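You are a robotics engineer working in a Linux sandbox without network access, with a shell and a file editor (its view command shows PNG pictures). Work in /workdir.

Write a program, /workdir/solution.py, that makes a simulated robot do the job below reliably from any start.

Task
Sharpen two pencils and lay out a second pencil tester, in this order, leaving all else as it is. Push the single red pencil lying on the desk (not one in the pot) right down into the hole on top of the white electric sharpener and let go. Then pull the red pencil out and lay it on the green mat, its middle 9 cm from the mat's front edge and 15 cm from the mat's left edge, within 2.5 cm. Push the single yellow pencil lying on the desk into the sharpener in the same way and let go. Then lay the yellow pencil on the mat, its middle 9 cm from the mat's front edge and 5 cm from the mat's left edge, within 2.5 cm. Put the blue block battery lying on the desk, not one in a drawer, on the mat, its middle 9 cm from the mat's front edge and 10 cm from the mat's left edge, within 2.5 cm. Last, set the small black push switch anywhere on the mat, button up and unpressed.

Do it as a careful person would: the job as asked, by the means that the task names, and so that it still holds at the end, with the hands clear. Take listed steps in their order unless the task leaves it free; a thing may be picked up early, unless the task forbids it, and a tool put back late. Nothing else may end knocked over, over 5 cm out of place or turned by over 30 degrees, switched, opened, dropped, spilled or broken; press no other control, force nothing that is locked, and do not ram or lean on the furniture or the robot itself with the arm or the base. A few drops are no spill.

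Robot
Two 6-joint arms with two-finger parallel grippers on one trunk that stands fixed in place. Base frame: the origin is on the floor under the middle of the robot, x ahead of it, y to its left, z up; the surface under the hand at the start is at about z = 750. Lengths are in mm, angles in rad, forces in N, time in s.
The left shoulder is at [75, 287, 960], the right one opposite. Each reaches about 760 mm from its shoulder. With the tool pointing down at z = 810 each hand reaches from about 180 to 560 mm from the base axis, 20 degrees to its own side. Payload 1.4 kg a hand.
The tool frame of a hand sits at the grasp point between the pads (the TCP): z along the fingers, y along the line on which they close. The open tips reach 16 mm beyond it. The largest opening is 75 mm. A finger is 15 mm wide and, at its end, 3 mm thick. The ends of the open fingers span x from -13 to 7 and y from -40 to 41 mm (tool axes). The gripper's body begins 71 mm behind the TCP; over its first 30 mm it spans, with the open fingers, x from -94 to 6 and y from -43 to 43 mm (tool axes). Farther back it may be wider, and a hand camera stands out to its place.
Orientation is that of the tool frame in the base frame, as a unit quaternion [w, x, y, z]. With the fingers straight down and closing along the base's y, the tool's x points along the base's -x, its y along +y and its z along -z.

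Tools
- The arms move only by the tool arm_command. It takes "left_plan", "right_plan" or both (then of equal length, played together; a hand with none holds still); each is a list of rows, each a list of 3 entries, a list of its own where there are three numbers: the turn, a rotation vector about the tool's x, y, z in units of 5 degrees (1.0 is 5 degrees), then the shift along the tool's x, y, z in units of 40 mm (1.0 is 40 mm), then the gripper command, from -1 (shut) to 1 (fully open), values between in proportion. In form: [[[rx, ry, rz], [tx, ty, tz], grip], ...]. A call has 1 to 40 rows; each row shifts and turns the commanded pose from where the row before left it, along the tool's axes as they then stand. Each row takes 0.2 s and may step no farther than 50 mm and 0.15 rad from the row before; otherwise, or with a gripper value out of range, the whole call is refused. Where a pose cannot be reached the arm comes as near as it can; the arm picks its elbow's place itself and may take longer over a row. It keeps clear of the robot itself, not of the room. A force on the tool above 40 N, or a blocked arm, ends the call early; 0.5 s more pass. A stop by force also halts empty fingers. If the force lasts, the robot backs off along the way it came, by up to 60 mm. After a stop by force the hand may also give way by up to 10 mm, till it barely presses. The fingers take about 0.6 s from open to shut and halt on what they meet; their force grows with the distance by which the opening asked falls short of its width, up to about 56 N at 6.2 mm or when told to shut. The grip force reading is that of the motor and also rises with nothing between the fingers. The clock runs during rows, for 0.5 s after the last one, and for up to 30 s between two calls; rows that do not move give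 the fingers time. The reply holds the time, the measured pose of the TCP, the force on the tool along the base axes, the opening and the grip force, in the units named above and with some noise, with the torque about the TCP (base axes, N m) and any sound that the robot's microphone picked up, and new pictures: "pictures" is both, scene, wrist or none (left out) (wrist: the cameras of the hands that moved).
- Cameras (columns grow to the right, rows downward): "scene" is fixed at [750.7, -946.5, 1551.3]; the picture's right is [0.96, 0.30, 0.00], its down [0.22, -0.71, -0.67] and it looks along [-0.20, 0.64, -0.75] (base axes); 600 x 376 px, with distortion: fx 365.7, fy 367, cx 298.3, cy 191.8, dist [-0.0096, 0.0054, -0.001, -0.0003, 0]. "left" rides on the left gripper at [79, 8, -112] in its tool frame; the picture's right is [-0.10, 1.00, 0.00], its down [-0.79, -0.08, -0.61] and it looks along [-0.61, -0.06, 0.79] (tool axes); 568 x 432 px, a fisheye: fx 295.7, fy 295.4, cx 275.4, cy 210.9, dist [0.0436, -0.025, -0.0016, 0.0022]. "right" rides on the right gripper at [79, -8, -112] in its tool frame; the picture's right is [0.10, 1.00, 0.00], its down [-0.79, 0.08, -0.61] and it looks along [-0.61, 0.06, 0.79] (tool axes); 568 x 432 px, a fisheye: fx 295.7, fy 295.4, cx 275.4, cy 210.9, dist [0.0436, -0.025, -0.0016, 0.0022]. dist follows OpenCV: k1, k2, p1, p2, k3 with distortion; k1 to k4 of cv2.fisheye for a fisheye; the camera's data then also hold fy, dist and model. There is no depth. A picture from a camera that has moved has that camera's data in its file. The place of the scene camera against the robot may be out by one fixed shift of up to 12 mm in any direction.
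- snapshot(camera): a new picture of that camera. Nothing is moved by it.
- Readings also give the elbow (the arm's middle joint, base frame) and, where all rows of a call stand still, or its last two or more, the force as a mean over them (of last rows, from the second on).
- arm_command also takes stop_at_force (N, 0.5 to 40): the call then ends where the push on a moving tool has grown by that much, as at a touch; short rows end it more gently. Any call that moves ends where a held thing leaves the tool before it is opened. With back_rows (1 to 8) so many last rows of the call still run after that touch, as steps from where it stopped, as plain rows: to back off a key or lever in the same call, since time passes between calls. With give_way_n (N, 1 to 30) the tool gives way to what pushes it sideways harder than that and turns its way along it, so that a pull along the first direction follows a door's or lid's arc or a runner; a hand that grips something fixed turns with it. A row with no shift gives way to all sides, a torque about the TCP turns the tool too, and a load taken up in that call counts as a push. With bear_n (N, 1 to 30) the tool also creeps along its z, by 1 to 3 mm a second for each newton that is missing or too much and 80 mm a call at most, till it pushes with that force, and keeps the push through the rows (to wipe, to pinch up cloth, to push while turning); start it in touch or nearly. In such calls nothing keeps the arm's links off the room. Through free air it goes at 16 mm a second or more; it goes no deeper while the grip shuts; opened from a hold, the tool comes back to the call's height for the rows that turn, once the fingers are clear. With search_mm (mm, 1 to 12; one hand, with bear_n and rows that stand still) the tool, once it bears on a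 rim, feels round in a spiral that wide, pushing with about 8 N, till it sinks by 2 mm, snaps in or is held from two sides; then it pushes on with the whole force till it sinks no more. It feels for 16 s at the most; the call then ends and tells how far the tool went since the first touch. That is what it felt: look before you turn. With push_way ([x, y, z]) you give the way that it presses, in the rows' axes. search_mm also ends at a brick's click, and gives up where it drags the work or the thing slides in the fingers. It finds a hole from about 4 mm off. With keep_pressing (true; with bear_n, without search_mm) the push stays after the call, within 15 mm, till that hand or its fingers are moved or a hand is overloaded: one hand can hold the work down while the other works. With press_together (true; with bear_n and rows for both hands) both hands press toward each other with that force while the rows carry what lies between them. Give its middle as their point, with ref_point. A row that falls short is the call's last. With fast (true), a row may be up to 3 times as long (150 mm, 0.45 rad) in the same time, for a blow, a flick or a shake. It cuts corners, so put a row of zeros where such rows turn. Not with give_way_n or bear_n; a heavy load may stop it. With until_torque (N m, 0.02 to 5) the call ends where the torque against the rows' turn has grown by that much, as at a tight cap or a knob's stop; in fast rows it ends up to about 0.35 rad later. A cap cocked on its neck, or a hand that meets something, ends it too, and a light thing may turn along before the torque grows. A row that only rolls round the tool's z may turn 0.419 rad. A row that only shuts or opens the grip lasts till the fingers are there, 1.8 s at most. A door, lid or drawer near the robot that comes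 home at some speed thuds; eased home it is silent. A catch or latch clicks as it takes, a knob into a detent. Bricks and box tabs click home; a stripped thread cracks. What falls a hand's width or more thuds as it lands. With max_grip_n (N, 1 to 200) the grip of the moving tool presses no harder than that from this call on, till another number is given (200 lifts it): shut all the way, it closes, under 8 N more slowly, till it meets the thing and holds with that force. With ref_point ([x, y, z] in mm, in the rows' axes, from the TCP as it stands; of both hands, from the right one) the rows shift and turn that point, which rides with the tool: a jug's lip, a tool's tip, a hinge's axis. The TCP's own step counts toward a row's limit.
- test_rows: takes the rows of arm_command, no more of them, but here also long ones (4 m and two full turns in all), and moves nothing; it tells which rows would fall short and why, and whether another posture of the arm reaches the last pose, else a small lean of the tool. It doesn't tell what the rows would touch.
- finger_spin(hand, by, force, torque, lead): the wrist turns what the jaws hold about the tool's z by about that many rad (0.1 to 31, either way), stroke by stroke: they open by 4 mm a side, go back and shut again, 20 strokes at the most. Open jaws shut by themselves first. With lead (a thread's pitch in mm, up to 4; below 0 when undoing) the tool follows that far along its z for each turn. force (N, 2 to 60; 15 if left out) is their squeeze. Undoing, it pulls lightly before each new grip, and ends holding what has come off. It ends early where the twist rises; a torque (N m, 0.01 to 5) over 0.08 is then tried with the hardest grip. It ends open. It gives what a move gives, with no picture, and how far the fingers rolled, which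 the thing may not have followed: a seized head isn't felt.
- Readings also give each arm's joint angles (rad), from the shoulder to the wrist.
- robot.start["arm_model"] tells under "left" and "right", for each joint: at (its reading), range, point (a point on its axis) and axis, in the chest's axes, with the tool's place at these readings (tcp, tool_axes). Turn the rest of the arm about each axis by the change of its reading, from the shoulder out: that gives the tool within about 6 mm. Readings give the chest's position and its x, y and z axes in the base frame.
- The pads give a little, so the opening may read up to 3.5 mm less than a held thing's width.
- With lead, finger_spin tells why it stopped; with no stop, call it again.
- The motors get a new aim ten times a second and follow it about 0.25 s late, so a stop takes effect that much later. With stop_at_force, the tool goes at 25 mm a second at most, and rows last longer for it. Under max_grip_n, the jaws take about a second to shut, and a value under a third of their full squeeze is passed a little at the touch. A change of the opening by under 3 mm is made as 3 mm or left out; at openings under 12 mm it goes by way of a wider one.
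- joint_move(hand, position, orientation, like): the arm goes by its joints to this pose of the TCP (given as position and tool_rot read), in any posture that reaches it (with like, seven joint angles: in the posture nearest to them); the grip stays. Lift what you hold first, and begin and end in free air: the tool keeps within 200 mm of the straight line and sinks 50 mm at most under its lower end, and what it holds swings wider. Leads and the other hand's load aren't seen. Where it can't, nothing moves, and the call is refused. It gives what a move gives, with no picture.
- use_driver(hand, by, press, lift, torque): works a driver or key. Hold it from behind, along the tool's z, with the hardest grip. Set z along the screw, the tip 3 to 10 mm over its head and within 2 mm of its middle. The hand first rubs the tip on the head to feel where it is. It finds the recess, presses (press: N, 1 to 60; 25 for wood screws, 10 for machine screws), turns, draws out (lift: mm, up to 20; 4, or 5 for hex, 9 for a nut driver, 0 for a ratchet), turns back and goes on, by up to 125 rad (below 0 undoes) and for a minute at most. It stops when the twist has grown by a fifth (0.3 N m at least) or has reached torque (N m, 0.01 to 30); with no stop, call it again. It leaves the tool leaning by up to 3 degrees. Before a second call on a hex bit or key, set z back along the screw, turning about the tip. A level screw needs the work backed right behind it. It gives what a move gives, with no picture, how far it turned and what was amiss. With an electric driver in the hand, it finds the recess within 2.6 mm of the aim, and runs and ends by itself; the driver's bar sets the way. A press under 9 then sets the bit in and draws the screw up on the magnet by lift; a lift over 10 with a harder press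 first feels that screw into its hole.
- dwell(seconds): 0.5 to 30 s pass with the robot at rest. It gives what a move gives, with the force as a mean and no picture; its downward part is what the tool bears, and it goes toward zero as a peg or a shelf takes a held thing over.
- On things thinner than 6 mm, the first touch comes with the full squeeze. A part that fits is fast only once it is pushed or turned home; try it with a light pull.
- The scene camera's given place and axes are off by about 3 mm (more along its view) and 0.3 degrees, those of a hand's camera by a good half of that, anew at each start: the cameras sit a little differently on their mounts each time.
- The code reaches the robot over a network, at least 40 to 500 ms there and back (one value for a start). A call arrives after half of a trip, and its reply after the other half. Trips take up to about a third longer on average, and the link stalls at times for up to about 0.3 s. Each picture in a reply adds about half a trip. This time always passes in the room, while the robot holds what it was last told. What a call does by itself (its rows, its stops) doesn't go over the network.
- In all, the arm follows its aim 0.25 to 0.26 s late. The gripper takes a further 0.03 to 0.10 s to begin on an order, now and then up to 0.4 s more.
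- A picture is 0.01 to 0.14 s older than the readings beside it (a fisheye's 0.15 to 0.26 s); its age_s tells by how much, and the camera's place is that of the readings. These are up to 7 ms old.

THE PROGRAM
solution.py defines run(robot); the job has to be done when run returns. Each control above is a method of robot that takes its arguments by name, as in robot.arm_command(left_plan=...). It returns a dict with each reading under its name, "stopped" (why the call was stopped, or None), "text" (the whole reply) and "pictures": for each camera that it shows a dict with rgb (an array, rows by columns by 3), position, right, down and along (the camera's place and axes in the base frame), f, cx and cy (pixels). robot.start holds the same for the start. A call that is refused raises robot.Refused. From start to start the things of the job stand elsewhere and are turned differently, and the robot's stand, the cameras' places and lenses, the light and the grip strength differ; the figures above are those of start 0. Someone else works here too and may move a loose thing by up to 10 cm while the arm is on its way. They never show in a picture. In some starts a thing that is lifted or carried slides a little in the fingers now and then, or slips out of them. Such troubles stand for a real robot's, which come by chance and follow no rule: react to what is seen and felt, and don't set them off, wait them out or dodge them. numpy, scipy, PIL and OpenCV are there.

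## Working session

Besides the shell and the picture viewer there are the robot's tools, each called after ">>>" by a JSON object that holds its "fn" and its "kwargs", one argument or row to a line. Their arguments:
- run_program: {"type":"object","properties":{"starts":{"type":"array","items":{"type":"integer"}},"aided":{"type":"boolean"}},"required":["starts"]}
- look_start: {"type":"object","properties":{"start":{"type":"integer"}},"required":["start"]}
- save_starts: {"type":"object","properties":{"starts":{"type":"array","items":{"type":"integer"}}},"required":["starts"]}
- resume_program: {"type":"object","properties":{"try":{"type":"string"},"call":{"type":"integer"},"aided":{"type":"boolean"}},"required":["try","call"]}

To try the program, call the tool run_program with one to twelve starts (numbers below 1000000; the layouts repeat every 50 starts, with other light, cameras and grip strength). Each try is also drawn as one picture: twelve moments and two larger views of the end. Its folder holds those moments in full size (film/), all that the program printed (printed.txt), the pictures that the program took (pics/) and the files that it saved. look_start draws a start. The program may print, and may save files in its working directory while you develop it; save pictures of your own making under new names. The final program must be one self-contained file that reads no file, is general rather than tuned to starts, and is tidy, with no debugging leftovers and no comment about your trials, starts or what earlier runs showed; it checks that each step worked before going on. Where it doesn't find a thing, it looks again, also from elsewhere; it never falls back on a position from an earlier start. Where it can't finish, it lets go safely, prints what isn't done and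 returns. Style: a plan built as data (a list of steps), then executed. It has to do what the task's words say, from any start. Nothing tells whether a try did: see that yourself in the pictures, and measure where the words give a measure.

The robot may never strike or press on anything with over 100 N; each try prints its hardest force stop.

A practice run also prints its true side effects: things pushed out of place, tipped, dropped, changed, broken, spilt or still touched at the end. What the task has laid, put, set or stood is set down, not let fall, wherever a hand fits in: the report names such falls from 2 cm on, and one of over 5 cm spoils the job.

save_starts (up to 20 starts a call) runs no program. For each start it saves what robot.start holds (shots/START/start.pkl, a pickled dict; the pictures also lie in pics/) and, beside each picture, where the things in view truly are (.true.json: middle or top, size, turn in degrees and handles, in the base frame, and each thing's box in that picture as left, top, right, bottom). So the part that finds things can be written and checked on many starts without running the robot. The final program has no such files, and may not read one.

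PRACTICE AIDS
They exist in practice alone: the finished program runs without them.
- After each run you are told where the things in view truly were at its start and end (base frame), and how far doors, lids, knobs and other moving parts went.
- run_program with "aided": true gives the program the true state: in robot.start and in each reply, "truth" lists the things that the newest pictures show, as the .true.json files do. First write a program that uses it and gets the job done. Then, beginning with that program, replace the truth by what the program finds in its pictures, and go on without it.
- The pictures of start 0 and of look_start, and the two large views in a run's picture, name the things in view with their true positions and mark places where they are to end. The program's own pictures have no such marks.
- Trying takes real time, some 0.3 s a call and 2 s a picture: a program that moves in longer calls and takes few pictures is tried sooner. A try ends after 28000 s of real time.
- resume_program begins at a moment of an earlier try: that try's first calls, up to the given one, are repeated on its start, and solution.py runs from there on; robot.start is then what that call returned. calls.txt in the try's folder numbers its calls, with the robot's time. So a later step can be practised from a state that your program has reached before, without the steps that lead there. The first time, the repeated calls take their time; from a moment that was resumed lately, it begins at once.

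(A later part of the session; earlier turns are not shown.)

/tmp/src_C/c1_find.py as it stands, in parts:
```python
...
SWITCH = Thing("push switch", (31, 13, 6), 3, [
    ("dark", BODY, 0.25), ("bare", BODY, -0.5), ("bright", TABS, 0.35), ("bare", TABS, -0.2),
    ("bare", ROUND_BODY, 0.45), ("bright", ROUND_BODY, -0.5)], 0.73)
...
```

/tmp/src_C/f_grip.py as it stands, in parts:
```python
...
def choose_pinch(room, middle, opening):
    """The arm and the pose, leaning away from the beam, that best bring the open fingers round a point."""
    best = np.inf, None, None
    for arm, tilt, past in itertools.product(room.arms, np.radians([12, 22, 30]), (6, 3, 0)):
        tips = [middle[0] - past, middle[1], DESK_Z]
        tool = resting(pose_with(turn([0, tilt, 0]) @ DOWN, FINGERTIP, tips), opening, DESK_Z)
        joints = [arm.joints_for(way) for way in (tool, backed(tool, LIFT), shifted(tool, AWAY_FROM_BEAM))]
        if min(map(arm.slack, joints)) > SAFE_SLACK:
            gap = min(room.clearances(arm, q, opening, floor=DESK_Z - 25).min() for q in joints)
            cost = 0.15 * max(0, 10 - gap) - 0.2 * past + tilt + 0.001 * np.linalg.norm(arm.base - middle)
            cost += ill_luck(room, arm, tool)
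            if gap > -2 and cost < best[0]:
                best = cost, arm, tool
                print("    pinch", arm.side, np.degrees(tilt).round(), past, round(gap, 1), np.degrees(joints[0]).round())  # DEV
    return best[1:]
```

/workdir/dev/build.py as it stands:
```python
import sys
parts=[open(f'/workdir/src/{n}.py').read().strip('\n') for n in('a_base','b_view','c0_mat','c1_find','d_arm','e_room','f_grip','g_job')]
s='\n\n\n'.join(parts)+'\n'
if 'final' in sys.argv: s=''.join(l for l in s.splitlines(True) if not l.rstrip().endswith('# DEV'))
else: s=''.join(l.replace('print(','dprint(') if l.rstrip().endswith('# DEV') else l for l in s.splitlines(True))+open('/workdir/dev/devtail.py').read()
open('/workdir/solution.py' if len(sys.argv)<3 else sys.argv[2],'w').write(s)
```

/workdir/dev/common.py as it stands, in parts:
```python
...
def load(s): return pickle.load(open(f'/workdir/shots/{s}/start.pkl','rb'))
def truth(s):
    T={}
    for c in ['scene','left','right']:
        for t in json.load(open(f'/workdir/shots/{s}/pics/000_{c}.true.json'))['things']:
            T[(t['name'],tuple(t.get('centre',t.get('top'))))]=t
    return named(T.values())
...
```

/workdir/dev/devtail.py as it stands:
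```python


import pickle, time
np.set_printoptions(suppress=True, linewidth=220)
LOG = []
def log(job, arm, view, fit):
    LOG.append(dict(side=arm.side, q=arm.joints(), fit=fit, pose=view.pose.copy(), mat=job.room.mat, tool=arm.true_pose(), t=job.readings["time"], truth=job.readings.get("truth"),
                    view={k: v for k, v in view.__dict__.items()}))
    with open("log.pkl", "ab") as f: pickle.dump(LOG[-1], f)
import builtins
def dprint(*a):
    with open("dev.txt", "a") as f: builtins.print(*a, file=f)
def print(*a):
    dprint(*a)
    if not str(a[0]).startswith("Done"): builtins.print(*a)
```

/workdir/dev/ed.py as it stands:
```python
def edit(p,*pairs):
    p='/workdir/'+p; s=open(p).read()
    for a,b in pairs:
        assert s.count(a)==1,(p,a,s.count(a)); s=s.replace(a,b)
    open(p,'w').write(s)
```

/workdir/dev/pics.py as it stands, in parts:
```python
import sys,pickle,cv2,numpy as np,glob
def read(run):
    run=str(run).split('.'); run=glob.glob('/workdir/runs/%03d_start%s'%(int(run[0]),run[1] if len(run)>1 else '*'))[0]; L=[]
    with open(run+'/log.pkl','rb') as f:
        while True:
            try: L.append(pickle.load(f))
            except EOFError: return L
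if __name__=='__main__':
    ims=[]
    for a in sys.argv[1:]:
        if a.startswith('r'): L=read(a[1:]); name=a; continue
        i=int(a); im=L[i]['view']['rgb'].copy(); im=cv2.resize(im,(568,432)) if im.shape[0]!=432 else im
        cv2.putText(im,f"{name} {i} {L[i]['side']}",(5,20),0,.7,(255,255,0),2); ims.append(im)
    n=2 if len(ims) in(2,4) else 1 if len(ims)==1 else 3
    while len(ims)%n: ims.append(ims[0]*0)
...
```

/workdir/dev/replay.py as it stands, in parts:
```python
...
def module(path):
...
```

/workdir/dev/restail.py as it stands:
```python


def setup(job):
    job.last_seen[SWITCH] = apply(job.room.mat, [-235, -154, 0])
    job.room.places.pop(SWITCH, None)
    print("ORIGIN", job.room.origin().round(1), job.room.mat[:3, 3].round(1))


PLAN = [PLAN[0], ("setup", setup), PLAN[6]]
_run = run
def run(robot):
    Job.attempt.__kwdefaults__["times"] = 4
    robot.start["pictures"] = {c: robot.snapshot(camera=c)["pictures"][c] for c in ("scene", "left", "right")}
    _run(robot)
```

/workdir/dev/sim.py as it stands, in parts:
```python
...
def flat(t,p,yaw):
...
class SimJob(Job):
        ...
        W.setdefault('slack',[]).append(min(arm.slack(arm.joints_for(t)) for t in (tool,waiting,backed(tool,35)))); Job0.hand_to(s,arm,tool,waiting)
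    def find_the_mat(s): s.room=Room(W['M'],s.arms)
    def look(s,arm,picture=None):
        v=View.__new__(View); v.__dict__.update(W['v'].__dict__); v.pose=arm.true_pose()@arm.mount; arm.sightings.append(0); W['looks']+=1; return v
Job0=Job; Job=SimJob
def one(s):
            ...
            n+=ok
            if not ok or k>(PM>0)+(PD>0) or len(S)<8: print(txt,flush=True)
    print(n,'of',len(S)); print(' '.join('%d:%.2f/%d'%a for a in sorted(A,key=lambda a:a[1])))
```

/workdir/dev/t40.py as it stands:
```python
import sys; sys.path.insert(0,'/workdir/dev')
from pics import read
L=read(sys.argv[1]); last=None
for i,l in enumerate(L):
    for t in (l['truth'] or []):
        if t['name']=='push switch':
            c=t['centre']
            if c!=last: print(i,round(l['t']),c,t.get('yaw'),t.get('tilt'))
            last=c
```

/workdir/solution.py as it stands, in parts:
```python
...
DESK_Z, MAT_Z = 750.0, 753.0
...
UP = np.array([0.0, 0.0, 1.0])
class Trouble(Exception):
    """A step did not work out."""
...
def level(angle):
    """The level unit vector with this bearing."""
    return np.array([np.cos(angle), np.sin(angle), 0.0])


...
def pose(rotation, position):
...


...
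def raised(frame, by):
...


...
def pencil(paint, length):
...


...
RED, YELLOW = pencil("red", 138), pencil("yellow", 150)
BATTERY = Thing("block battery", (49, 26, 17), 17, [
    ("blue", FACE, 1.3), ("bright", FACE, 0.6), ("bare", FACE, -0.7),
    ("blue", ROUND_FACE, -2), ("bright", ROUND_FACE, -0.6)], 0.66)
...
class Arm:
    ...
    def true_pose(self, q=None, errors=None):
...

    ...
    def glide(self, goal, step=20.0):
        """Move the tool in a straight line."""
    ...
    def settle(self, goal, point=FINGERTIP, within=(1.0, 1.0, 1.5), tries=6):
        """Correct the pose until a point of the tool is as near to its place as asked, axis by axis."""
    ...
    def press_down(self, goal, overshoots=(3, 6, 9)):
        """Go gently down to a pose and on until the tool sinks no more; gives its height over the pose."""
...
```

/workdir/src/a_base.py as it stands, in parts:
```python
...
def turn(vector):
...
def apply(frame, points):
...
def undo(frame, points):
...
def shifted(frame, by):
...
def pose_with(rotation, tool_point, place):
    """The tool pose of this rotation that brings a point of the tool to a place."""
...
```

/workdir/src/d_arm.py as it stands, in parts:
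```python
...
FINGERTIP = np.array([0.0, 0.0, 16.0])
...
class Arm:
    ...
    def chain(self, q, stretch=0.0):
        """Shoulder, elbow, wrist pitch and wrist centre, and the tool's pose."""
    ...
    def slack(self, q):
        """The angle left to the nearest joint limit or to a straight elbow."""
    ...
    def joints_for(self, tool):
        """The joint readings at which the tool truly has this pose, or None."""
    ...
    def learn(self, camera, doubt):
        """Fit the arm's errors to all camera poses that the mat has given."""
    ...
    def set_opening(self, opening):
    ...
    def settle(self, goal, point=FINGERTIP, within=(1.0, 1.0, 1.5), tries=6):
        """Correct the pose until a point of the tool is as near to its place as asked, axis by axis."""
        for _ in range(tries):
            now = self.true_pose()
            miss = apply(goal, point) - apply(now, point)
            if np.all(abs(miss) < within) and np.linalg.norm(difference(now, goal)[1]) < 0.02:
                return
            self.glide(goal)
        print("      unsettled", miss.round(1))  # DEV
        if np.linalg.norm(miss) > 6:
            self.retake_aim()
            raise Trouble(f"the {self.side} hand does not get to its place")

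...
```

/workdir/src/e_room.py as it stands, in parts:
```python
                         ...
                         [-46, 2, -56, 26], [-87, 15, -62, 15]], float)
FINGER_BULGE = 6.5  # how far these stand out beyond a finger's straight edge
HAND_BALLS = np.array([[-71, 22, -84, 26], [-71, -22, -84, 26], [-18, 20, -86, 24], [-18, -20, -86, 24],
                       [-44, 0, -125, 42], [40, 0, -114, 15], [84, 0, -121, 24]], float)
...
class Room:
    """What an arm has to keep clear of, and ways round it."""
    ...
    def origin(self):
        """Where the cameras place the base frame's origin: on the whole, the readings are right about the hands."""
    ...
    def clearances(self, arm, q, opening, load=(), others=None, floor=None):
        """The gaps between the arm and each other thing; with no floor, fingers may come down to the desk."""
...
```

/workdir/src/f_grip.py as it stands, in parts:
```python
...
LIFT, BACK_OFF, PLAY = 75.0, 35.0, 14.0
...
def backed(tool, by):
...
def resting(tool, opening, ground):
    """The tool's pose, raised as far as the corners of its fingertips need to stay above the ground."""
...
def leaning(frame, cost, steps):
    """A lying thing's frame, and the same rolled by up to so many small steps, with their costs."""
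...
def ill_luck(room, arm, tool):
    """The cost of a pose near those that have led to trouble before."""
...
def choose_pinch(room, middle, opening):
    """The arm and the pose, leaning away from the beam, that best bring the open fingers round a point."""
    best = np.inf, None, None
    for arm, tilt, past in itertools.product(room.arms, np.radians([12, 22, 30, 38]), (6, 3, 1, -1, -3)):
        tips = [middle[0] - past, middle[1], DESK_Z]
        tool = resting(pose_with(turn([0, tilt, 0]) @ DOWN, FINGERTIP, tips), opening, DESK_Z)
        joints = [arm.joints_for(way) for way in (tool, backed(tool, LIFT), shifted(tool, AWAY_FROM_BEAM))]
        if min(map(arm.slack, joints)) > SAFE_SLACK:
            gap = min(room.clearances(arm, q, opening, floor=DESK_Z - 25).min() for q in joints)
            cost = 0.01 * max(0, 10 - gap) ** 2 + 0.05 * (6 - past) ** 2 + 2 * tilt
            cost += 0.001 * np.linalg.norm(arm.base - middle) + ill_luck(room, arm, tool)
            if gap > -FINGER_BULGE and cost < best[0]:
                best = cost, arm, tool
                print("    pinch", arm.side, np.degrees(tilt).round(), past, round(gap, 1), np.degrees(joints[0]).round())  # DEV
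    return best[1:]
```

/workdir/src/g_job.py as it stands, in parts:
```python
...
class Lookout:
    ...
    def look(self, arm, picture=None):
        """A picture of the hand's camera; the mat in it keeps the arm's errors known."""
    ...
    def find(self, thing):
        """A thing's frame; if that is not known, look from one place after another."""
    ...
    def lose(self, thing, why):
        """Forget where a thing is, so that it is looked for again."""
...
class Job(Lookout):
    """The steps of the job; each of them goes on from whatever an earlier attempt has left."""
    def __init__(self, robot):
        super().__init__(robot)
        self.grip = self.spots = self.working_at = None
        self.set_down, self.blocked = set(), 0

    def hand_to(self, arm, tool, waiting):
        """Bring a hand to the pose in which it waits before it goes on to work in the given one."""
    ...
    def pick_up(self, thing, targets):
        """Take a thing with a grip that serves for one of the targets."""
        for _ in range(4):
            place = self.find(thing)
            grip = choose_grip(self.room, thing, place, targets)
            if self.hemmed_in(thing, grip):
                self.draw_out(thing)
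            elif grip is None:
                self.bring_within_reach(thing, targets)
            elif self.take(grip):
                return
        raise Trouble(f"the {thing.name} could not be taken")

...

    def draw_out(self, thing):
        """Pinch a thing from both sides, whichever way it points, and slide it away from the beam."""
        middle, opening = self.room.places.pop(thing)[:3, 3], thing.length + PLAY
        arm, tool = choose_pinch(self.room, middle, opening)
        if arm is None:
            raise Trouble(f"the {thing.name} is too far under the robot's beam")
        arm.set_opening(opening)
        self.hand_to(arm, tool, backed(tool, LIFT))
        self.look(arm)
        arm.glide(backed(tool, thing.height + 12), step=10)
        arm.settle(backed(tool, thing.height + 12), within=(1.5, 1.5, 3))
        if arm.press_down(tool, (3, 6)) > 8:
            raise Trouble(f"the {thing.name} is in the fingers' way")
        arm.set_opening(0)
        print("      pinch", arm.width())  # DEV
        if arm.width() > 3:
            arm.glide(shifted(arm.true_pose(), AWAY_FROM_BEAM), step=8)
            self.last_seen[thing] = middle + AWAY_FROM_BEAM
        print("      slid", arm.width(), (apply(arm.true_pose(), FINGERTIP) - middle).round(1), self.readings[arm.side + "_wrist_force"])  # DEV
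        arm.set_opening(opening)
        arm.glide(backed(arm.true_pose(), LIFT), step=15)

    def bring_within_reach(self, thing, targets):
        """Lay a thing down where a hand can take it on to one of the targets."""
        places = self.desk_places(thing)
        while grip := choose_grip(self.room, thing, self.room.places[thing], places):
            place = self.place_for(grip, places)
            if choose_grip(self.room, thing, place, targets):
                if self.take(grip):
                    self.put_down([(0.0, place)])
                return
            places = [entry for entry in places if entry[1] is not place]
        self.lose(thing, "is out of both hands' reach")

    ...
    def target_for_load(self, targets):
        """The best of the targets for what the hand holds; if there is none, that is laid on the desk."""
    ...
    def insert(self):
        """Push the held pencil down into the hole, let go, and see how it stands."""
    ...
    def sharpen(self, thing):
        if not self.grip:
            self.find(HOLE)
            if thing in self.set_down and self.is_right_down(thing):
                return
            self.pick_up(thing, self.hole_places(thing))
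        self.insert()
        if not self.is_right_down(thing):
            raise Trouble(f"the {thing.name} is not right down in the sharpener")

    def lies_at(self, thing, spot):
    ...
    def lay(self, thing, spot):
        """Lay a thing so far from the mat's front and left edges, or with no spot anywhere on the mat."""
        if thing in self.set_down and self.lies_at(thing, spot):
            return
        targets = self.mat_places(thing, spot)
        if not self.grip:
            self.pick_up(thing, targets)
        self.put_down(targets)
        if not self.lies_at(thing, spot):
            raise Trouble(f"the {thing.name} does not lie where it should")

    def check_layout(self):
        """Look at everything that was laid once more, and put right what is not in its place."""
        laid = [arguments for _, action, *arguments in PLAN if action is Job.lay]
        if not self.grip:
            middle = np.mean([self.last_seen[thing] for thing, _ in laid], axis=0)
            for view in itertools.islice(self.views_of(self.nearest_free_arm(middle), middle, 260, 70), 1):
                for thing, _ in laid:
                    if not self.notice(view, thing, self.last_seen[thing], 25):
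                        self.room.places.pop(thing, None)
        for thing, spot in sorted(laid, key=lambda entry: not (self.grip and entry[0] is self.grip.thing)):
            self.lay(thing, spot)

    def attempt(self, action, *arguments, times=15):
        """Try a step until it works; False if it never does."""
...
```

```bash
cd /workdir; grep "notice push" runs/048_start5440/dev.txt | cut -c1-70 | tail -8; cat > dev/t48.py <<'E'
import sys,os,numpy as np
sys.path.insert(0,'/workdir/dev'); os.chdir('/tmp')
from replay import module
from pics import read
import common
os.system('python3 /workdir/dev/build.py final /tmp/cur.py'); S=module('/tmp/cur.py')
class R: pass
def state(run,n=99):
    L=read(run); r=R(); r.start=common.load(0); job=S.Job(r); job.room=S.Room(L[0]['mat'],job.arms)
    for e in L[:n]:
        if e['fit']:
            arm=job.arms[e['side']=='right']; arm.joints=lambda q=e['q']:q; arm.learn(*e['fit'])
    return job
if __name__=='__main__':
  job=state('48.5440'); room=job.room; m=S.apply(room.mat,[-293,-126,0]); print(m,room.origin())
  for arm in job.arms:
    for tilt in (30,38):
      for past in (3,-3):
        tool=S.resting(S.pose_with(S.turn([0,np.radians(tilt),0])@S.DOWN,S.FINGERTIP,[m[0]-past,m[1],750]),45,750)
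        J=[arm.joints_for(w) for w in (tool,S.backed(tool,75),S.shifted(tool,S.AWAY_FROM_BEAM))]
        print(arm.side,tilt,past,np.round([arm.slack(q) for q in J],2),np.degrees(J[0]).round(),np.min([room.clearances(arm,q,45,floor=725) for q in J],0).round()[2:], S.apply(arm.chain(J[0])[1],S.FINGERTIP).round())
E
python3 dev/t48.py
```

```text
      notice push switch 0.6 [-290.6 -222.4    0. ] -91 
      notice push switch 0.02 [-308.8 -104.4    0. ] -89 
      notice push switch 0.6 [-290.8 -222.4    0. ] -91 
      notice push switch 0.25 [-264.7   24.7    0. ] 35 
      notice push switch 0.54 [-299.2 -125.7    0. ] 49 
      notice push switch 0.53 [-301.  -123.6    0. ] 32 
      notice push switch 0.57 [-301.8 -127.9    0. ] 47 
      notice push switch 0.59 [-300.8 -127.2    0. ] 42 
[ 134. -168.  753.] [-12.05973424   2.99262685  -3.72663136]AttributeError: 'NoneType' object has no attribute 'degrees'

The above exception was the direct cause of the following exception:

Traceback (most recent call last):
  File "/workdir/dev/t48.py", line 21, in <module>
    print(arm.side,tilt,past,np.round([arm.slack(q) for q in J],2),np.degrees(J[0]).round(),np.min([room.clearances(arm,q,45,floor=725) for q in J],0).round()[2:], S.apply(arm.chain(J[0])[1],S.FINGERTIP).round())
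                                                                   ~~~~~~~~~~^^^^^^
TypeError: loop of ufunc does not support argument 0 of type NoneType which has no callable degrees method
```

```bash
cd /workdir; sed -i 's/        print(arm.side,tilt,past/        if all(q is not None for q in J): print(arm.side,tilt,past/' dev/t48.py; python3 dev/t48.py; grep "notice push\|look \|Trouble" runs/048_start5440/dev.txt | sed -n '/look 9 /,$p' | awk '/look/{l=$2} /notice/ && $4>0.5 {print l,$4,$5,$6,$7,$8,$9} /Trouble/{print "T"}' | head -20; python3 dev/pics.py r48.5440 10 11 12 13 14 15
```

```text
[ 134. -168.  753.] [-12.05973424   2.99262685  -3.72663136]
right 30 3 [0.62 0.65 0.81] [ 35.  29. 139.  30.  73.  31.] [-10. 182. -21. 164. -95.  50.  inf  27.] [ 135. -158.  746.]
right 30 -3 [0.64 0.64 0.8 ] [ 34.  30. 138.  31.  74.  30.] [ -4. 186. -15. 168. -95.  51.  inf  27.] [ 141. -158.  746.]
right 38 3 [0.73 0.56 0.68] [ 32.  37. 133.  37.  71.  27.] [  -6.  189.  -13.  175. -100.   57.   inf   22.] [ 133. -161.  743.]
right 38 -3 [0.75 0.55 0.66] [ 31.  38. 132.  38.  71.  26.] [   0.  194.   -8.  180. -100.   60.   inf   22.] [ 140. -161.  743.]
9 0.58 [10.5 42. 0. ] -78
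10 0.58 [104. 87.5 0. ] 84
11 0.57 [118.5 97.5 0. ] 78
12 0.6 [120.5 90.3 0. ] 59
13 0.84 [-294.1 -127.4 0. ] 61
16 0.59 [-300.8 -124. 0. ] 42
17 0.51 [-301.4 -124.3 0. ] 32
17 0.6 [-290.6 -222.4 0. ] -91
17 0.6 [-290.8 -222.4 0. ] -91
18 0.54 [-299.2 -125.7 0. ] 49
T
19 0.53 [-301. -123.6 0. ] 32
T
21 0.57 [-301.8 -127.9 0. ] 47
T
23 0.59 [-300.8 -127.2 0. ] 42
T
```

View /workdir/dev/m.png

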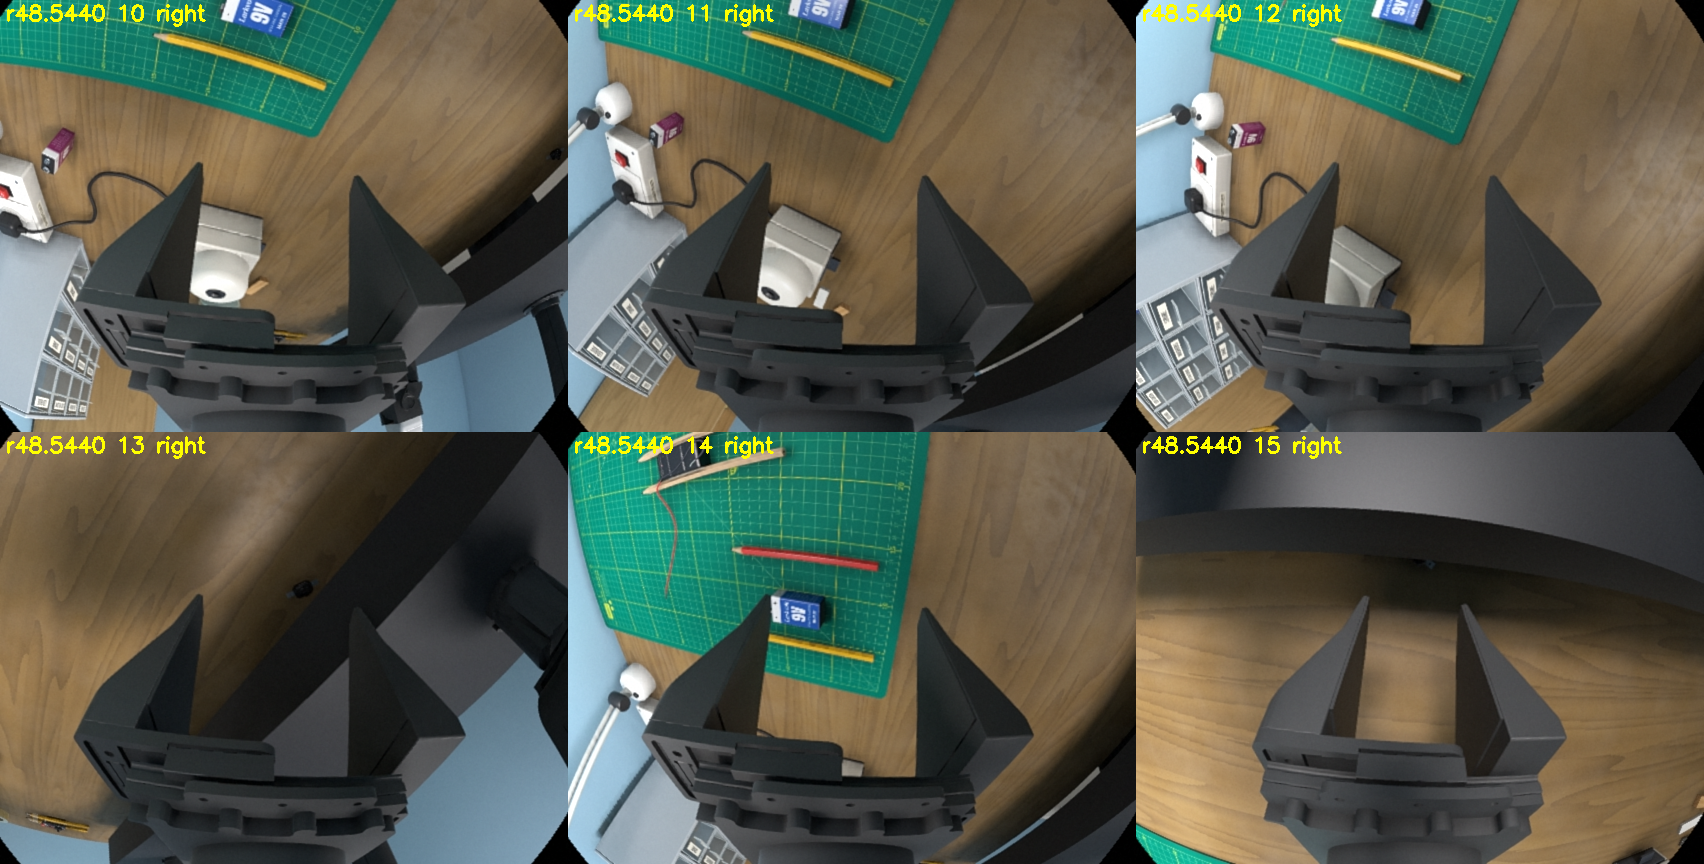

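```bash
cd /workdir; cat > /tmp/e5.py <<'E'
import sys; sys.path.insert(0,'/workdir/dev')
from ed import edit
edit('src/e_room.py',('''FINGER_BULGE = 6.5  # how far these stand out beyond a finger's straight edge
''',''))
edit('src/f_grip.py',
('np.radians([12, 22, 30, 38]), (6, 3, 1, -1, -3))','np.radians([12, 22, 30]), (6, 3))'),
('''            cost = 0.01 * max(0, 10 - gap) ** 2 + 0.05 * (6 - past) ** 2 + 2 * tilt
            cost += 0.001 * np.linalg.norm(arm.base - middle) + ill_luck(room, arm, tool)
            if gap > -FINGER_BULGE and cost < best[0]:
''','''            cost = 0.15 * max(0, 10 - gap) - 0.2 * past + tilt + 0.001 * np.linalg.norm(arm.base - middle)
            cost += ill_luck(room, arm, tool)
            if gap > -2 and cost < best[0]:
'''))
open('src/f_grip.py','a').write('''

def rake_places(thing, point):
    """Frames of a pencil that lies aslant beside a point under the beam, one end reaching past it."""
    places = []
    for way, flip in itertools.product((1, -1), (0, np.pi)):
        inward, outward = way * 3 * np.pi / 4, way * np.pi / 4
        x, y, _ = point - 24 * level(outward) + (35 - thing.length / 2) * level(inward)
        places += leaning(pose(turn(UP * (inward + flip)), [x, y, DESK_Z + thing.height / 2]), 0.0, 2)
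    return places
''')
edit('src/g_job.py',
('''        self.set_down, self.blocked = set(), 0
''','''        self.layout, self.set_down, self.blocked = {}, set(), 0
'''),
('''        if arm is None:
            raise Trouble(f"the {thing.name} is too far under the robot's beam")
''','''        if arm is None:
            self.borrow_pencil(Job.rake_out, thing, middle)
            return
'''),
('''    def bring_within_reach(self, thing, targets):''','''    def rake_out(self, thing, middle):
        """Sweep a thing that the fingers cannot reach out from under the beam with the yellow pencil."""
        places = rake_places(YELLOW, middle)
        self.pick_up(YELLOW, places)
        arm, place = self.grip.arm, self.target_for_load(places)
        tool = resting(place @ self.grip.hold, YELLOW.width, DESK_Z)
        back = np.sign(place[0, 0]) * place[:3, 0]
        outward = back * [1, -1, 0]
        self.hand_to(arm, tool, backed(shifted(tool, 110 * back), LIFT))
        self.look(arm)
        arm.glide(shifted(tool, 110 * back + 10 * UP), step=15)
        arm.settle(raised(tool, 10), within=(2.5, 2.5, 4))
        arm.press_down(tool, (3, 6))
        arm.glide(shifted(arm.true_pose(), 110 * outward), step=8)
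        self.last_seen[thing] = middle + 95 * outward
        arm.glide(backed(shifted(arm.true_pose(), 60 * back), LIFT), step=15)

    def borrow_pencil(self, action, thing, *arguments):
        """Use the yellow pencil on a thing, then lay it and what follows it anew so that the order is kept."""
        self.attempt(action, thing, *arguments, times=1)
        order = list(self.layout)
        for laid in order[order.index(YELLOW):order.index(thing)]:
            self.set_down.discard(laid)
            self.attempt(Job.lay, laid, self.layout[laid])

    def bring_within_reach(self, thing, targets):'''),
('''        if thing in self.set_down and self.lies_at(thing, spot):
            return
''','''        self.layout[thing] = spot
        if thing in self.set_down and self.lies_at(thing, spot):
            return
'''),
('''        laid = [arguments for _, action, *arguments in PLAN if action is Job.lay]
        if not self.grip:
            middle = np.mean([self.last_seen[thing] for thing, _ in laid], axis=0)
''','''        if not self.grip:
            middle = np.mean([self.last_seen[thing] for thing in self.layout], axis=0)
'''),
('''                for thing, _ in laid:
''','''                for thing in self.layout:
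'''),
('''        for thing, spot in sorted(laid, key=lambda entry: not (self.grip and entry[0] is self.grip.thing)):
            self.lay(thing, spot)
''','''        for thing in sorted(self.layout, key=lambda laid: not (self.grip and laid is self.grip.thing)):
            self.lay(thing, self.layout[thing])
'''))
edit('dev/restail.py',('''    print("ORIGIN"''','''    job.layout = {RED: (90, 150), YELLOW: (90, 50), BATTERY: (90, 100)}
    job.set_down = set(job.layout)
    for t, (x, y) in job.layout.items():
        job.last_seen[t] = apply(job.room.mat, [x, -y, 0]); job.find(t)
    print("ORIGIN"'''),('PLAN[6]]','PLAN[6], PLAN[7]]'))
E
python3 /tmp/e5.py; python3 dev/build.py; cat dev/restail.py >> solution.py; python3 -c "import ast;ast.parse(open('solution.py').read())"
```

```text
(no output)
```

>>> {"fn": "resume_program", "kwargs": {
  "try": "035_start5440",
  "call": 190,
  "aided": true
}}

```text
start 5440: the program ran to its end; ended at 870 s after 237 calls; force stops 0; side effects: none; picture: runs/049_start5440/film.png
truly, at the start (base frame, mm): blunt pencil middle [349.0, -54.0, 753.0], turned 0.0 degrees; sharpener hole top [490.0, 120.0, 810.0], turned -90.0 degrees; craft mat middle [666.0, -350.0, 751.0], turned -90.0 degrees; blunt pencil middle [332.0, 24.0, 753.0], turned 180.0 degrees; block battery middle [374.0, -150.0, 759.0], turned -90.0 degrees; push switch middle [206.0, -204.0, 753.0], turned -114.0 degrees; electric pencil sharpener middle [490.0, 120.0, 798.0], turned -90.0 degrees; shavings drawer middle [475.0, 120.0, 764.0], slid to 0.0 (shut 0.0, open 48.0); beech block middle [403.0, 261.0, 754.0], turned -103.0 degrees; acrylic bar middle [437.0, 244.0, 752.0], turned -88.0 degrees; steel bar middle [471.0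, 268.0, 752.0], turned -96.0 degrees; glued pencil middle [627.0, -268.0, 762.0], turned 9.0 degrees; copper strip middle [505.0, 250.0, 751.0], turned -81.0 degrees; glued pencil middle [631.0, -302.0, 762.0], turned 9.0 degrees; taped battery middle [644.0, -282.0, 762.0], turned -81.0 degrees; release card middle [501.0, -530.0, 753.0], turned -87.0 degrees
truly, at the end (base frame, mm): blunt pencil middle [536.0, -195.0, 756.0], turned 0.0 degrees; sharpener hole top [489.0, 120.0, 810.0], turned -90.0 degrees; craft mat middle [666.0, -350.0, 751.0], turned -90.0 degrees; blunt pencil middle [535.0, -103.0, 756.0], turned 22.0 degrees; block battery middle [535.0, -148.0, 762.0], turned -90.0 degrees; push switch middle [482.0, -248.0, 756.0], turned -179.0 degrees; finished pencil tester middle [272.0, 500.0, 762.0], turned -90.0 degrees; beech block middle [403.0, 261.0, 754.0], turned -103.0 degrees; glass test dish middle [445.0, 370.0, 765.0], turned -90.0 degrees; water beaker middle [440.0, 475.0, 796.0], turned -90.0 degrees; acrylic bar middle [437.0, 244.0, 752.0], turned -88.0 degrees; steel bar middle [471.0, 268.0, 752.0], turned -96.0 degrees; copper strip middle [505.0, 250.0, 751.0], turned -81.0 degrees; roll of clear tape middle [420.0, 565.0, 759.0], turned -90.0 degrees; tape strip middle [499.0, -497.0, 754.0], its own corners [[480.0, -487.0, 754.0], [479.0, -506.0, 754.0], [518.0, -507.0, 758.0], [518.0, -488.0, 758.0]], 100% lying open; electric pencil sharpener middle [489.0, 120.0, 798.0], turned -90.0 degrees
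truly, parts that move: shavings drawer slides from 0 (shut) to 48 (open) mm: 0 at the start, 0 to 0 on the way, 0 at the end; push switch button slides from 0 (shut) to 2 (open) mm: -0 at the start, -0 to -0 on the way, -0 at the end
ORIGIN [-12.4  -1.6  -4.2] [427. -42. 753.]
Trouble: the left hand does not get to its place
```

```bash
cd /workdir; sed -n '/ORIGIN/,$p' runs/049_start5440/dev.txt | grep -v "off \(left\|right\) [0-9]\.\|slack" | awk '!/notice/ || $4>0.5' | sed -n '/grip yellow/,$p' | grep -v "notice red\|notice block" | cut -c1-135 | head -48; python3 dev/t40.py 49.5440
```

```text
    grip yellow pencil right cost 0.3 z [ 0.14  0.   -0.99] x -1.0 along -5.0 [23. 60. 60. 45. 93. 23.]
    grip yellow pencil right cost 0.8 z [ 0.14  0.   -0.99] x -1.0 along -5.0 [23. 60. 60. 45. 93. 23.]
    grip yellow pencil left cost 11.01 z [ 0.14  0.   -0.99] x 1.0 along -37.0 [  49.   76.   33.   57.   94. -102.]
      off right 12.0
retaken [-0.09  0.14 -0.44  0.29 -0.02 -0.09]
      look 16 right 491 [-1.9 -1.  -0.5] [ 0.1 -0.  -0.1] [0.1 0.2 0.1]
      notice yellow pencil 0.93 [ 88.5 -54.5   3.5] 0 0.25
      notice push switch 0.58 [120. -99.   3.] -91 
      look 17 right 495 [-1.9  1.4  0.1] [-0.   0.   0.1] [0.1 0.1 0.1]
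      notice yellow pencil 0.91 [ 88.5 -55.9   3.5] 0 0.23
      press 3 [-2.   0.2 -2.9] [0.1, 0.4, 2.4]
      press 6 [-2.  -0.1 -3.4] [-2.8, 0.0, 3.7]
      shut 6.6 52.1
      look 18 right 506 [-0.2 -0.7 -1.2] [-0.1  0.1 -0. ] [0.1 0.2 0.1]
      press 3 [-0.1 -0.3 -3.2] [-6.2, -2.6, 0.9]
      press 6 [ 0.5  0.1 -3.4] [6.1, 2.9, 4.4]
      look 19 right 519 [-0.8 -0.1 -1.2] [-0.   0.   0.1] [0.1 0.2 0.1]
      notice yellow pencil 0.93 [ 81.  -52.    3.5] 30 0.24
    grip yellow pencil left cost 10.95 z [ 0.14  0.   -0.99] x 1.0 along -37.0 [  48.   76.   33.   57.   94. -103.]
      look 20 left 536 [ 0.3 -0.2 -1.9] [ 0.2  0.4 -0.1] [0.2 0.1 0.2]
      notice yellow pencil 0.83 [ 78.3 -53.7   3.5] 30 0.0
      notice push switch 0.58 [  10.4 -122.6    3. ] 40 
      look 21 left 540 [-1.5 -1.7 -1.1] [ 0.   0.2 -0.3] [0.1 0.1 0.1]
      notice yellow pencil 0.82 [ 78.  -53.9   3.5] 30 0.0
      unsettled [ 3.3 -2.6  4.7]
retaken [ 0.   -0.01 -0.02  0.03  0.    0.  ]
Trouble: the left hand does not get to its place
      where ['attempt:1626', 'rake_out:1305', 'pick_up:1265', 'take:1340', 'take_lying:1366', 'settle:669'] [[49.0, 73.0, 37.0, 56.0, 9
    grip yellow pencil right cost 0.28 z [ 0.14  0.   -0.99] x -1.0 along -5.0 [25. 58. 64. 43. 90. -5.]
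      look 22 right 564 [ 0.1 -0.3  0.1] [ 0.1 -0.1 -0.1] [0.1 0.2 0.1]
      notice yellow pencil 0.93 [ 79.6 -52.6   3.5] 30 0.26
      notice push switch 0.59 [118.  -95.6   3. ] 91 
      look 23 right 568 [ 0.4 -0.9  0.4] [0.1 0.  0. ] [0.1 0.1 0.1]
      notice yellow pencil 0.92 [ 79.9 -52.1   3.5] 30 0.23
      press 3 [ 0.4 -0.1 -1.9] [-3.6, -2.7, -0.1]
      press 6 [-0.   0.5 -3.6] [-5.9, -3.2, 2.3]
      press 9 [ 0.5  0.2 -3.9] [1.7, 1.3, 5.4]
      shut 6.6 52.2
      look 24 right 579 [-1.5  1.1  0. ] [0.1 0.1 0.2] [0.1 0.2 0.1]
      press 3 [-1.  -0.4 -1.6] [-3.6, -1.3, 1.8]
      press 6 [ 0.3 -0.  -2.3] [-3.6, -0.9, 3.4]
      look 25 right 592 [-0.8 -0.8 -1.3] [-0.   0.1 -0.1] [0.1 0.2 0.1]
      notice yellow pencil 0.93 [ 82.5 -47.5   3.5] 0 0.28
    grip block battery right cost 0.28 z [ 0.14  0.   -0.99] x -1.0 along 0.0 [18. 56. 67. 42. 93. 17.]
      look 26 right 596 [-0.7  1.7 -1.2] [-0.   0.1  0.1] [0.1 0.2 0.1]
      notice yellow pencil 0.78 [ 79.4 -49.1   3.5] 0 0.0
      notice push switch 0.55 [138.8 -50.    3. ] 19 
      look 27 right 599 [-0.2  1.1  0.6] [ 0.1 -0.1  0.2] [0.1 0.1 0.1]
0 396 [148.0, -176.0, 753.0] -120.0 0
39 752 [218.0, -248.0, 753.0] -135.0 0
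48 847 [490.0, -248.0, 831.0] -179.0 3
49 860 [482.0, -248.0, 756.0] -179.0 0
```

View /workdir/runs/049_start5440/film.png

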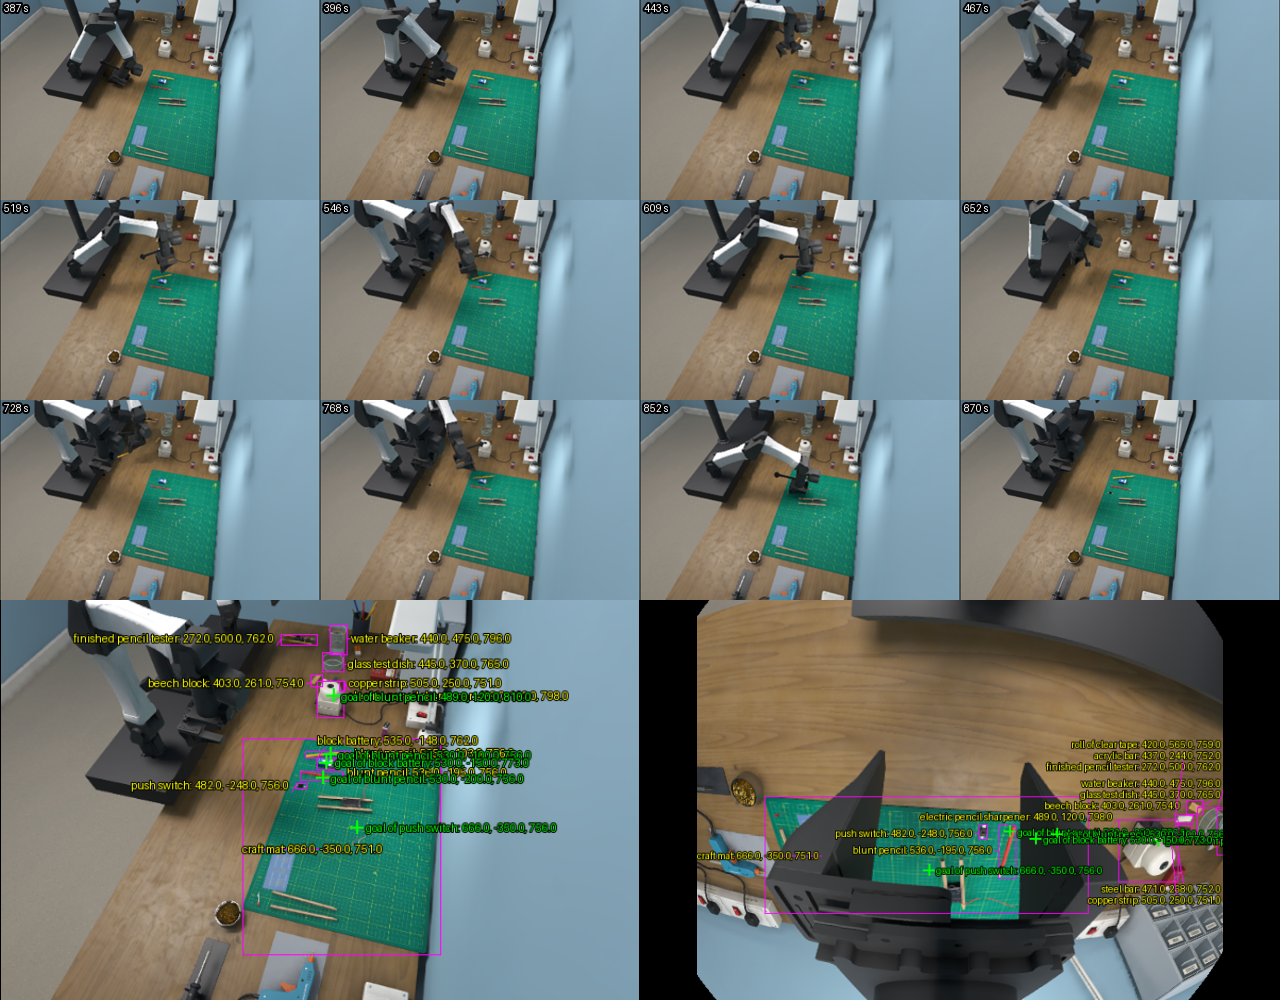

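```bash
cd /workdir; cat > /tmp/e6.py <<'E'
import sys; sys.path.insert(0,'/workdir/dev')
from ed import edit
s=open('src/g_job.py').read()
i=s.index('    def borrow_pencil('); j=s.index('    def bring_within_reach(')
s=s[:i]+s[j:]
open('src/g_job.py','w').write(s)
edit('src/d_arm.py',('if np.linalg.norm(miss) > 6:','if abs(miss).max() > 6:'))
edit('src/g_job.py',
('''                self.draw_out(thing)
''','''                self.free_from_beam(thing)
'''),
('''    def draw_out(self, thing):
        """Pinch a thing from both sides, whichever way it points, and slide it away from the beam."""
        middle, opening = self.room.places.pop(thing)[:3, 3], thing.length + PLAY
        arm, tool = choose_pinch(self.room, middle, opening)
        if arm is None:
            self.borrow_pencil(Job.rake_out, thing, middle)
            return
        arm.set_opening(opening)
''','''    def free_from_beam(self, thing):
        """Get a thing away from the beam with the fingers, or else with the yellow pencil."""
        middle = self.room.places.pop(thing)[:3, 3]
        arm, tool = choose_pinch(self.room, middle, thing.length + PLAY)
        if arm:
            self.draw_out(thing, middle, arm, tool)
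            return
        self.rakings += 1
        if self.rakings > 3:
            raise Trouble(f"the {thing.name} is too far under the robot's beam")
        self.attempt(Job.rake_out, thing, middle, times=3)
        # The pencil and what comes after it are laid anew, so that the order is kept.
        order = list(self.layout)
        for laid in order[order.index(YELLOW):order.index(thing)]:
            self.set_down.discard(laid)
            self.attempt(Job.lay, laid, self.layout[laid])

    def draw_out(self, thing, middle, arm, tool):
        """Pinch a thing from both sides, whichever way it points, and slide it away from the beam."""
        arm.set_opening(thing.length + PLAY)
'''),
('''        arm.set_opening(opening)
        arm.glide(backed(arm.true_pose(), LIFT), step=15)
''','''        arm.set_opening(thing.length + PLAY)
        arm.glide(backed(arm.true_pose(), LIFT), step=15)
'''),
('''        """Sweep a thing that the fingers cannot reach out from under the beam with the yellow pencil."""
        places = rake_places(YELLOW, middle)
        self.pick_up(YELLOW, places)
''','''        """Slide the yellow pencil in behind a thing under the beam and sweep it out."""
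        places = rake_places(YELLOW, middle)
        if not self.grip:
            self.pick_up(YELLOW, places)
'''),
('''        self.layout, self.set_down, self.blocked = {}, set(), 0
''','''        self.layout, self.set_down, self.blocked, self.rakings = {}, set(), 0, 0
'''))
edit('dev/sim.py',('''    def find_the_mat(s)''','''    def rake(s,thing,middle):
        RAKE(s,thing,middle); W[thing.name]=flat(thing,s.last_seen[thing],1.); W['ev'].append('rake %s %d'%(s.grip.arm.side,apply(s.grip.hold,FINGERTIP)[0]))
    def free_from_beam(s,thing):
        if os.environ.get('BEAM'): W['ev'].append('beam %s'%W[thing.name][:2,3].round())
        Job0.free_from_beam(s,thing)
    def take_lying(s,grip):
        return s.push(grip.thing) or Job0.take_lying(s,grip)
    def draw_out(s,thing,*a):
        return s.push(thing) or Job0.draw_out(s,thing,*a)
    def push(s,t):
        if t is SWITCH and os.environ.get('BEAM') and not W.get('pushed') and W[t.name][0,3]<250:
            W['pushed']=1; W[t.name]=flat(t,np.array([W['rng'].uniform(135,156),W[t.name][1,3]+W['rng'].uniform(-60,60),0]),1.); s.lose(t,'moved')
    def find_the_mat(s)'''),
('Job0=Job; Job=SimJob','RAKE=Job.rake_out; Job0=Job; Job=SimJob; Job.rake_out=SimJob.rake'),
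('or len(S)<8:','or len(S)<8 or os.environ.get("BEAM"):'))
E
python3 /tmp/e6.py; python3 - <<'E' > /tmp/near.txt
import sys; sys.path.insert(0,'/workdir/dev')
import common
print(*[s for s in range(50) if common.truth(s)['switch']['centre'][0]<250])
E
cat /tmp/near.txt; BEAM=1 timeout 570 python3 dev/sim.py 1 0 0 $(cat /tmp/near.txt) 2>&1 | sed 's/1x push switch moved//' | cut -c1-210 | head -28
```

```text
1 3 5 7 9 11 14 16 20 24 25 27 33 35 37 38 40 41 45
ok 1 looks 52 34s ['beam [154. -11.]', 'rake left -53'] | 
ok 3 looks 90 66s ['beam [ 141. -199.]', 'beam [ 141. -199.]', 'beam [ 141. -199.]', 'rake left -53'] | ; 6x Trouble: a pose is out of reach
ok 5 looks 75 61s ['beam [ 142. -234.]', 'beam [ 142. -234.]', 'rake left -53', 'beam [ 209. -301.]'] | ; 3x Trouble: a pose is out of reach
FAIL 7 looks 500 177s ['beam [ 211. -222.]'] | ; 14x push switch is nowhere to be seen; 1x Not done: set the push switch on the mat; check the layout
FAIL 9 looks 551 219s [] | ; 14x push switch is nowhere to be seen; 1x Not done: set the push switch on the mat; check the layout
FAIL 11 looks 501 163s [] | ; 14x push switch is nowhere to be seen; 1x Not done: set the push switch on the mat; check the layout
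ok 14 looks 67 56s ['beam [211.  35.]', 'beam [142.  95.]', 'rake left -37', 'beam [209.  27.]'] | ; 1x yellow pencil has to be taken anew
ok 16 looks 68 66s ['beam [ 195. -137.]', 'beam [ 135. -164.]', 'rake right -37'] | ; 1x yellow pencil has to be taken anew
ok 20 looks 57 44s ['beam [212.  16.]', 'beam [147.  -1.]', 'rake left -37'] | ; 1x yellow pencil has to be taken anew
```

```bash
cd /workdir; pkill -f dev/sim.py; python3 - <<'E'
import sys; sys.path.insert(0,'/workdir/dev')
from ed import edit
edit('dev/sim.py',('''            W['pushed']=1; W[t.name]=flat(t,np.array([W['rng'].uniform(135,156),W[t.name][1,3]+W['rng'].uniform(-60,60),0]),1.); s.lose(t,'moved')''',
'''            W['pushed']=1
            for k in range(50):
                p=np.array([W['rng'].uniform(138,156),W[t.name][1,3]+W['rng'].uniform(-70,70),753])
                if undo(W['M'],p)[0]>-305: W[t.name]=flat(t,p,1.); s.lose(t,'moved')'''),
('''        RAKE(s,thing,middle); W[''','''        try: RAKE(s,thing,middle)
        except Trouble as e: W['ev'].append('%s@%s'%(s.grip and s.grip.arm.side,traceback.extract_tb(e.__traceback__)[1].lineno)); raise
        W['''))
E
BEAM=1 timeout 570 python3 dev/sim.py 1 0 0 3 5 24 25 27 33 35 37 38 40 41 45 2>&1 | sed 's/1x push switch moved//' | cut -c1-210 | head -28; python3 dev/build.py final /tmp/cur.py; grep -n "110 \* \|60 \* back" /tmp/cur.py | cut -c1-100
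```

```text
ok 3 looks 90 66s ['beam [ 144. -206.]', 'left@1312', 'left@1312', 'left@1312', 'beam [ 144. -206.]', 'left@1312', 'left@1312', 'left@1312', 'beam [ 144. -206.]', 'rake left -53'] | ; 6x Trouble: a pose is out 
ok 5 looks 75 58s ['beam [ 144. -234.]', 'left@1312', 'left@1312', 'left@1312', 'beam [ 144. -234.]', 'rake left -53', 'beam [ 211. -301.]'] | ; 3x Trouble: a pose is out of reach
ok 24 looks 43 16s [] | 
ok 25 looks 63 48s ['beam [202. -56.]', 'beam [ 143. -118.]', 'rake left -37'] | 
ok 27 looks 81 64s ['beam [ 152. -206.]', 'left@1312', 'left@1312', 'left@1312', 'beam [ 152. -206.]', 'left@1312', 'left@1312', 'left@1312', 'beam [ 152. -206.]', 'rake left -53'] | ; 6x Trouble: a pose is out
ok 33 looks 61 50s ['beam [142. -16.]', 'rake left -37', 'beam [209. -83.]'] | 1x left arm has no free way; 
ok 35 looks 46 17s ['beam [ 202. -118.]'] | 
ok 37 looks 44 17s [] | 
ok 38 looks 59 40s ['beam [ 148. -120.]', 'rake left -37'] | 
ok 40 looks 62 39s ['beam [ 206. -204.]', 'beam [ 148. -257.]', 'rake right -37'] | ; 1x yellow pencil has to be taken anew
ok 41 looks 43 15s [] | 
ok 45 looks 60 34s ['beam [ 138. -158.]', 'rake left -53'] | 
12 of 12
3:0.10/33 24:0.10/12 27:0.10/33 33:0.10/21 40:0.10/21 5:0.11/27 37:0.11/12 38:0.14/19 25:0.16/19 45:0.16/19 41:0.22/12 35:0.26/13
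1307:        self.hand_to(arm, tool, backed(shifted(tool, 110 * back), LIFT))
1309:        arm.glide(shifted(tool, 110 * back + 10 * UP), step=15)
1312:        arm.glide(shifted(arm.true_pose(), 110 * outward), step=8)
1314:        arm.glide(backed(shifted(arm.true_pose(), 60 * back), LIFT), step=15)
```

```bash
cd /workdir; cat > /tmp/e7.py <<'E'
import sys; sys.path.insert(0,'/workdir/dev')
from ed import edit
edit('src/g_job.py',
('''        self.look(arm)
        arm.glide(shifted(tool, 110 * back + 10 * UP), step=15)
''','''        self.look(arm)
        sweeps = [far for far in range(50, 111, 10) if arm.slack(arm.joints_for(shifted(tool, far * outward))) > 0.03]
        if not sweeps:
            raise Trouble(f"the {thing.name} cannot be swept out this way")
        arm.glide(shifted(tool, 110 * back + 10 * UP), step=15)
'''),
('''        arm.glide(shifted(arm.true_pose(), 110 * outward), step=8)
        self.last_seen[thing] = middle + 95 * outward
        arm.glide(backed(shifted(arm.true_pose(), 60 * back), LIFT), step=15)
''','''        arm.glide(shifted(arm.true_pose(), sweeps[-1] * outward), step=8)
        self.last_seen[thing] = middle + (sweeps[-1] - 15) * outward
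        arm.glide(shifted(arm.true_pose(), 90 * back + 15 * UP), step=15)
        arm.glide(backed(arm.true_pose(), LIFT - 15))
'''))
E
python3 /tmp/e7.py; BEAM=1 timeout 570 python3 dev/sim.py 2 0 0 3 5 27 33 14 16 20 45 2>&1 | sed 's/1x push switch moved//' | cut -c1-210 | head -9; python3 dev/build.py;  cat dev/restail.py >> solution.py; sed -n 174,184p runs/034_start5016/calls.txt | tr '\n' ';'
```

```text
ok 3 looks 59 38s ['beam [142. -88.]', 'rake left -53'] | 
ok 5 looks 95 74s ['beam [ 154. -174.]', 'left@1318', 'left@1318', 'left@1318', 'beam [ 154. -174.]', 'left@1318', 'left@1318', 'left@1318', 'beam [ 154. -174.]', 'rake left 30'] | ; 12x Trouble: a pose is out 
ok 27 looks 61 41s ['beam [ 145. -220.]', 'rake left -53', 'beam [ 212. -287.]'] | 
ok 33 looks 67 43s ['beam [146.  28.]', 'left@1307', 'left@1307', 'left@1307', 'beam [146.  28.]', 'left@1307', 'rake left -37'] | ; 4x Trouble: a pose is out of reach
ok 14 looks 59 41s ['beam [211.  35.]', 'beam [148.  64.]', 'rake left -37', 'beam [215. 131.]'] | 
ok 16 looks 82 56s ['beam [ 195. -137.]', 'beam [ 155. -129.]', 'left@1318', 'left@1318', 'left@1318', 'beam [ 155. -129.]', 'rake left -37'] | 3x right hand gets no view of the sharpener; 1x red pencil has to 
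ok 20 looks 67 41s ['beam [212.  16.]', 'beam [152.  66.]', 'rake right -37'] | ; 1x yellow pencil has to be taken anew
ok 45 looks 65 34s ['beam [ 149. -150.]', 'rake left -37', 'beam [ 216. -217.]'] | ; 1x yellow pencil has to be taken anew
8 of 8
174 337.4 s arm_command;175 338.2 s arm_command;176 339.5 s arm_command;177 340.9 s arm_command;178 343.0 s arm_command;179 345.4 s arm_command;180 345.5 s snapshot;181 348.9 s arm_command;182 349.0 s snapshot;183 359.9 s arm_command;184 360.1 s snapshot;
```

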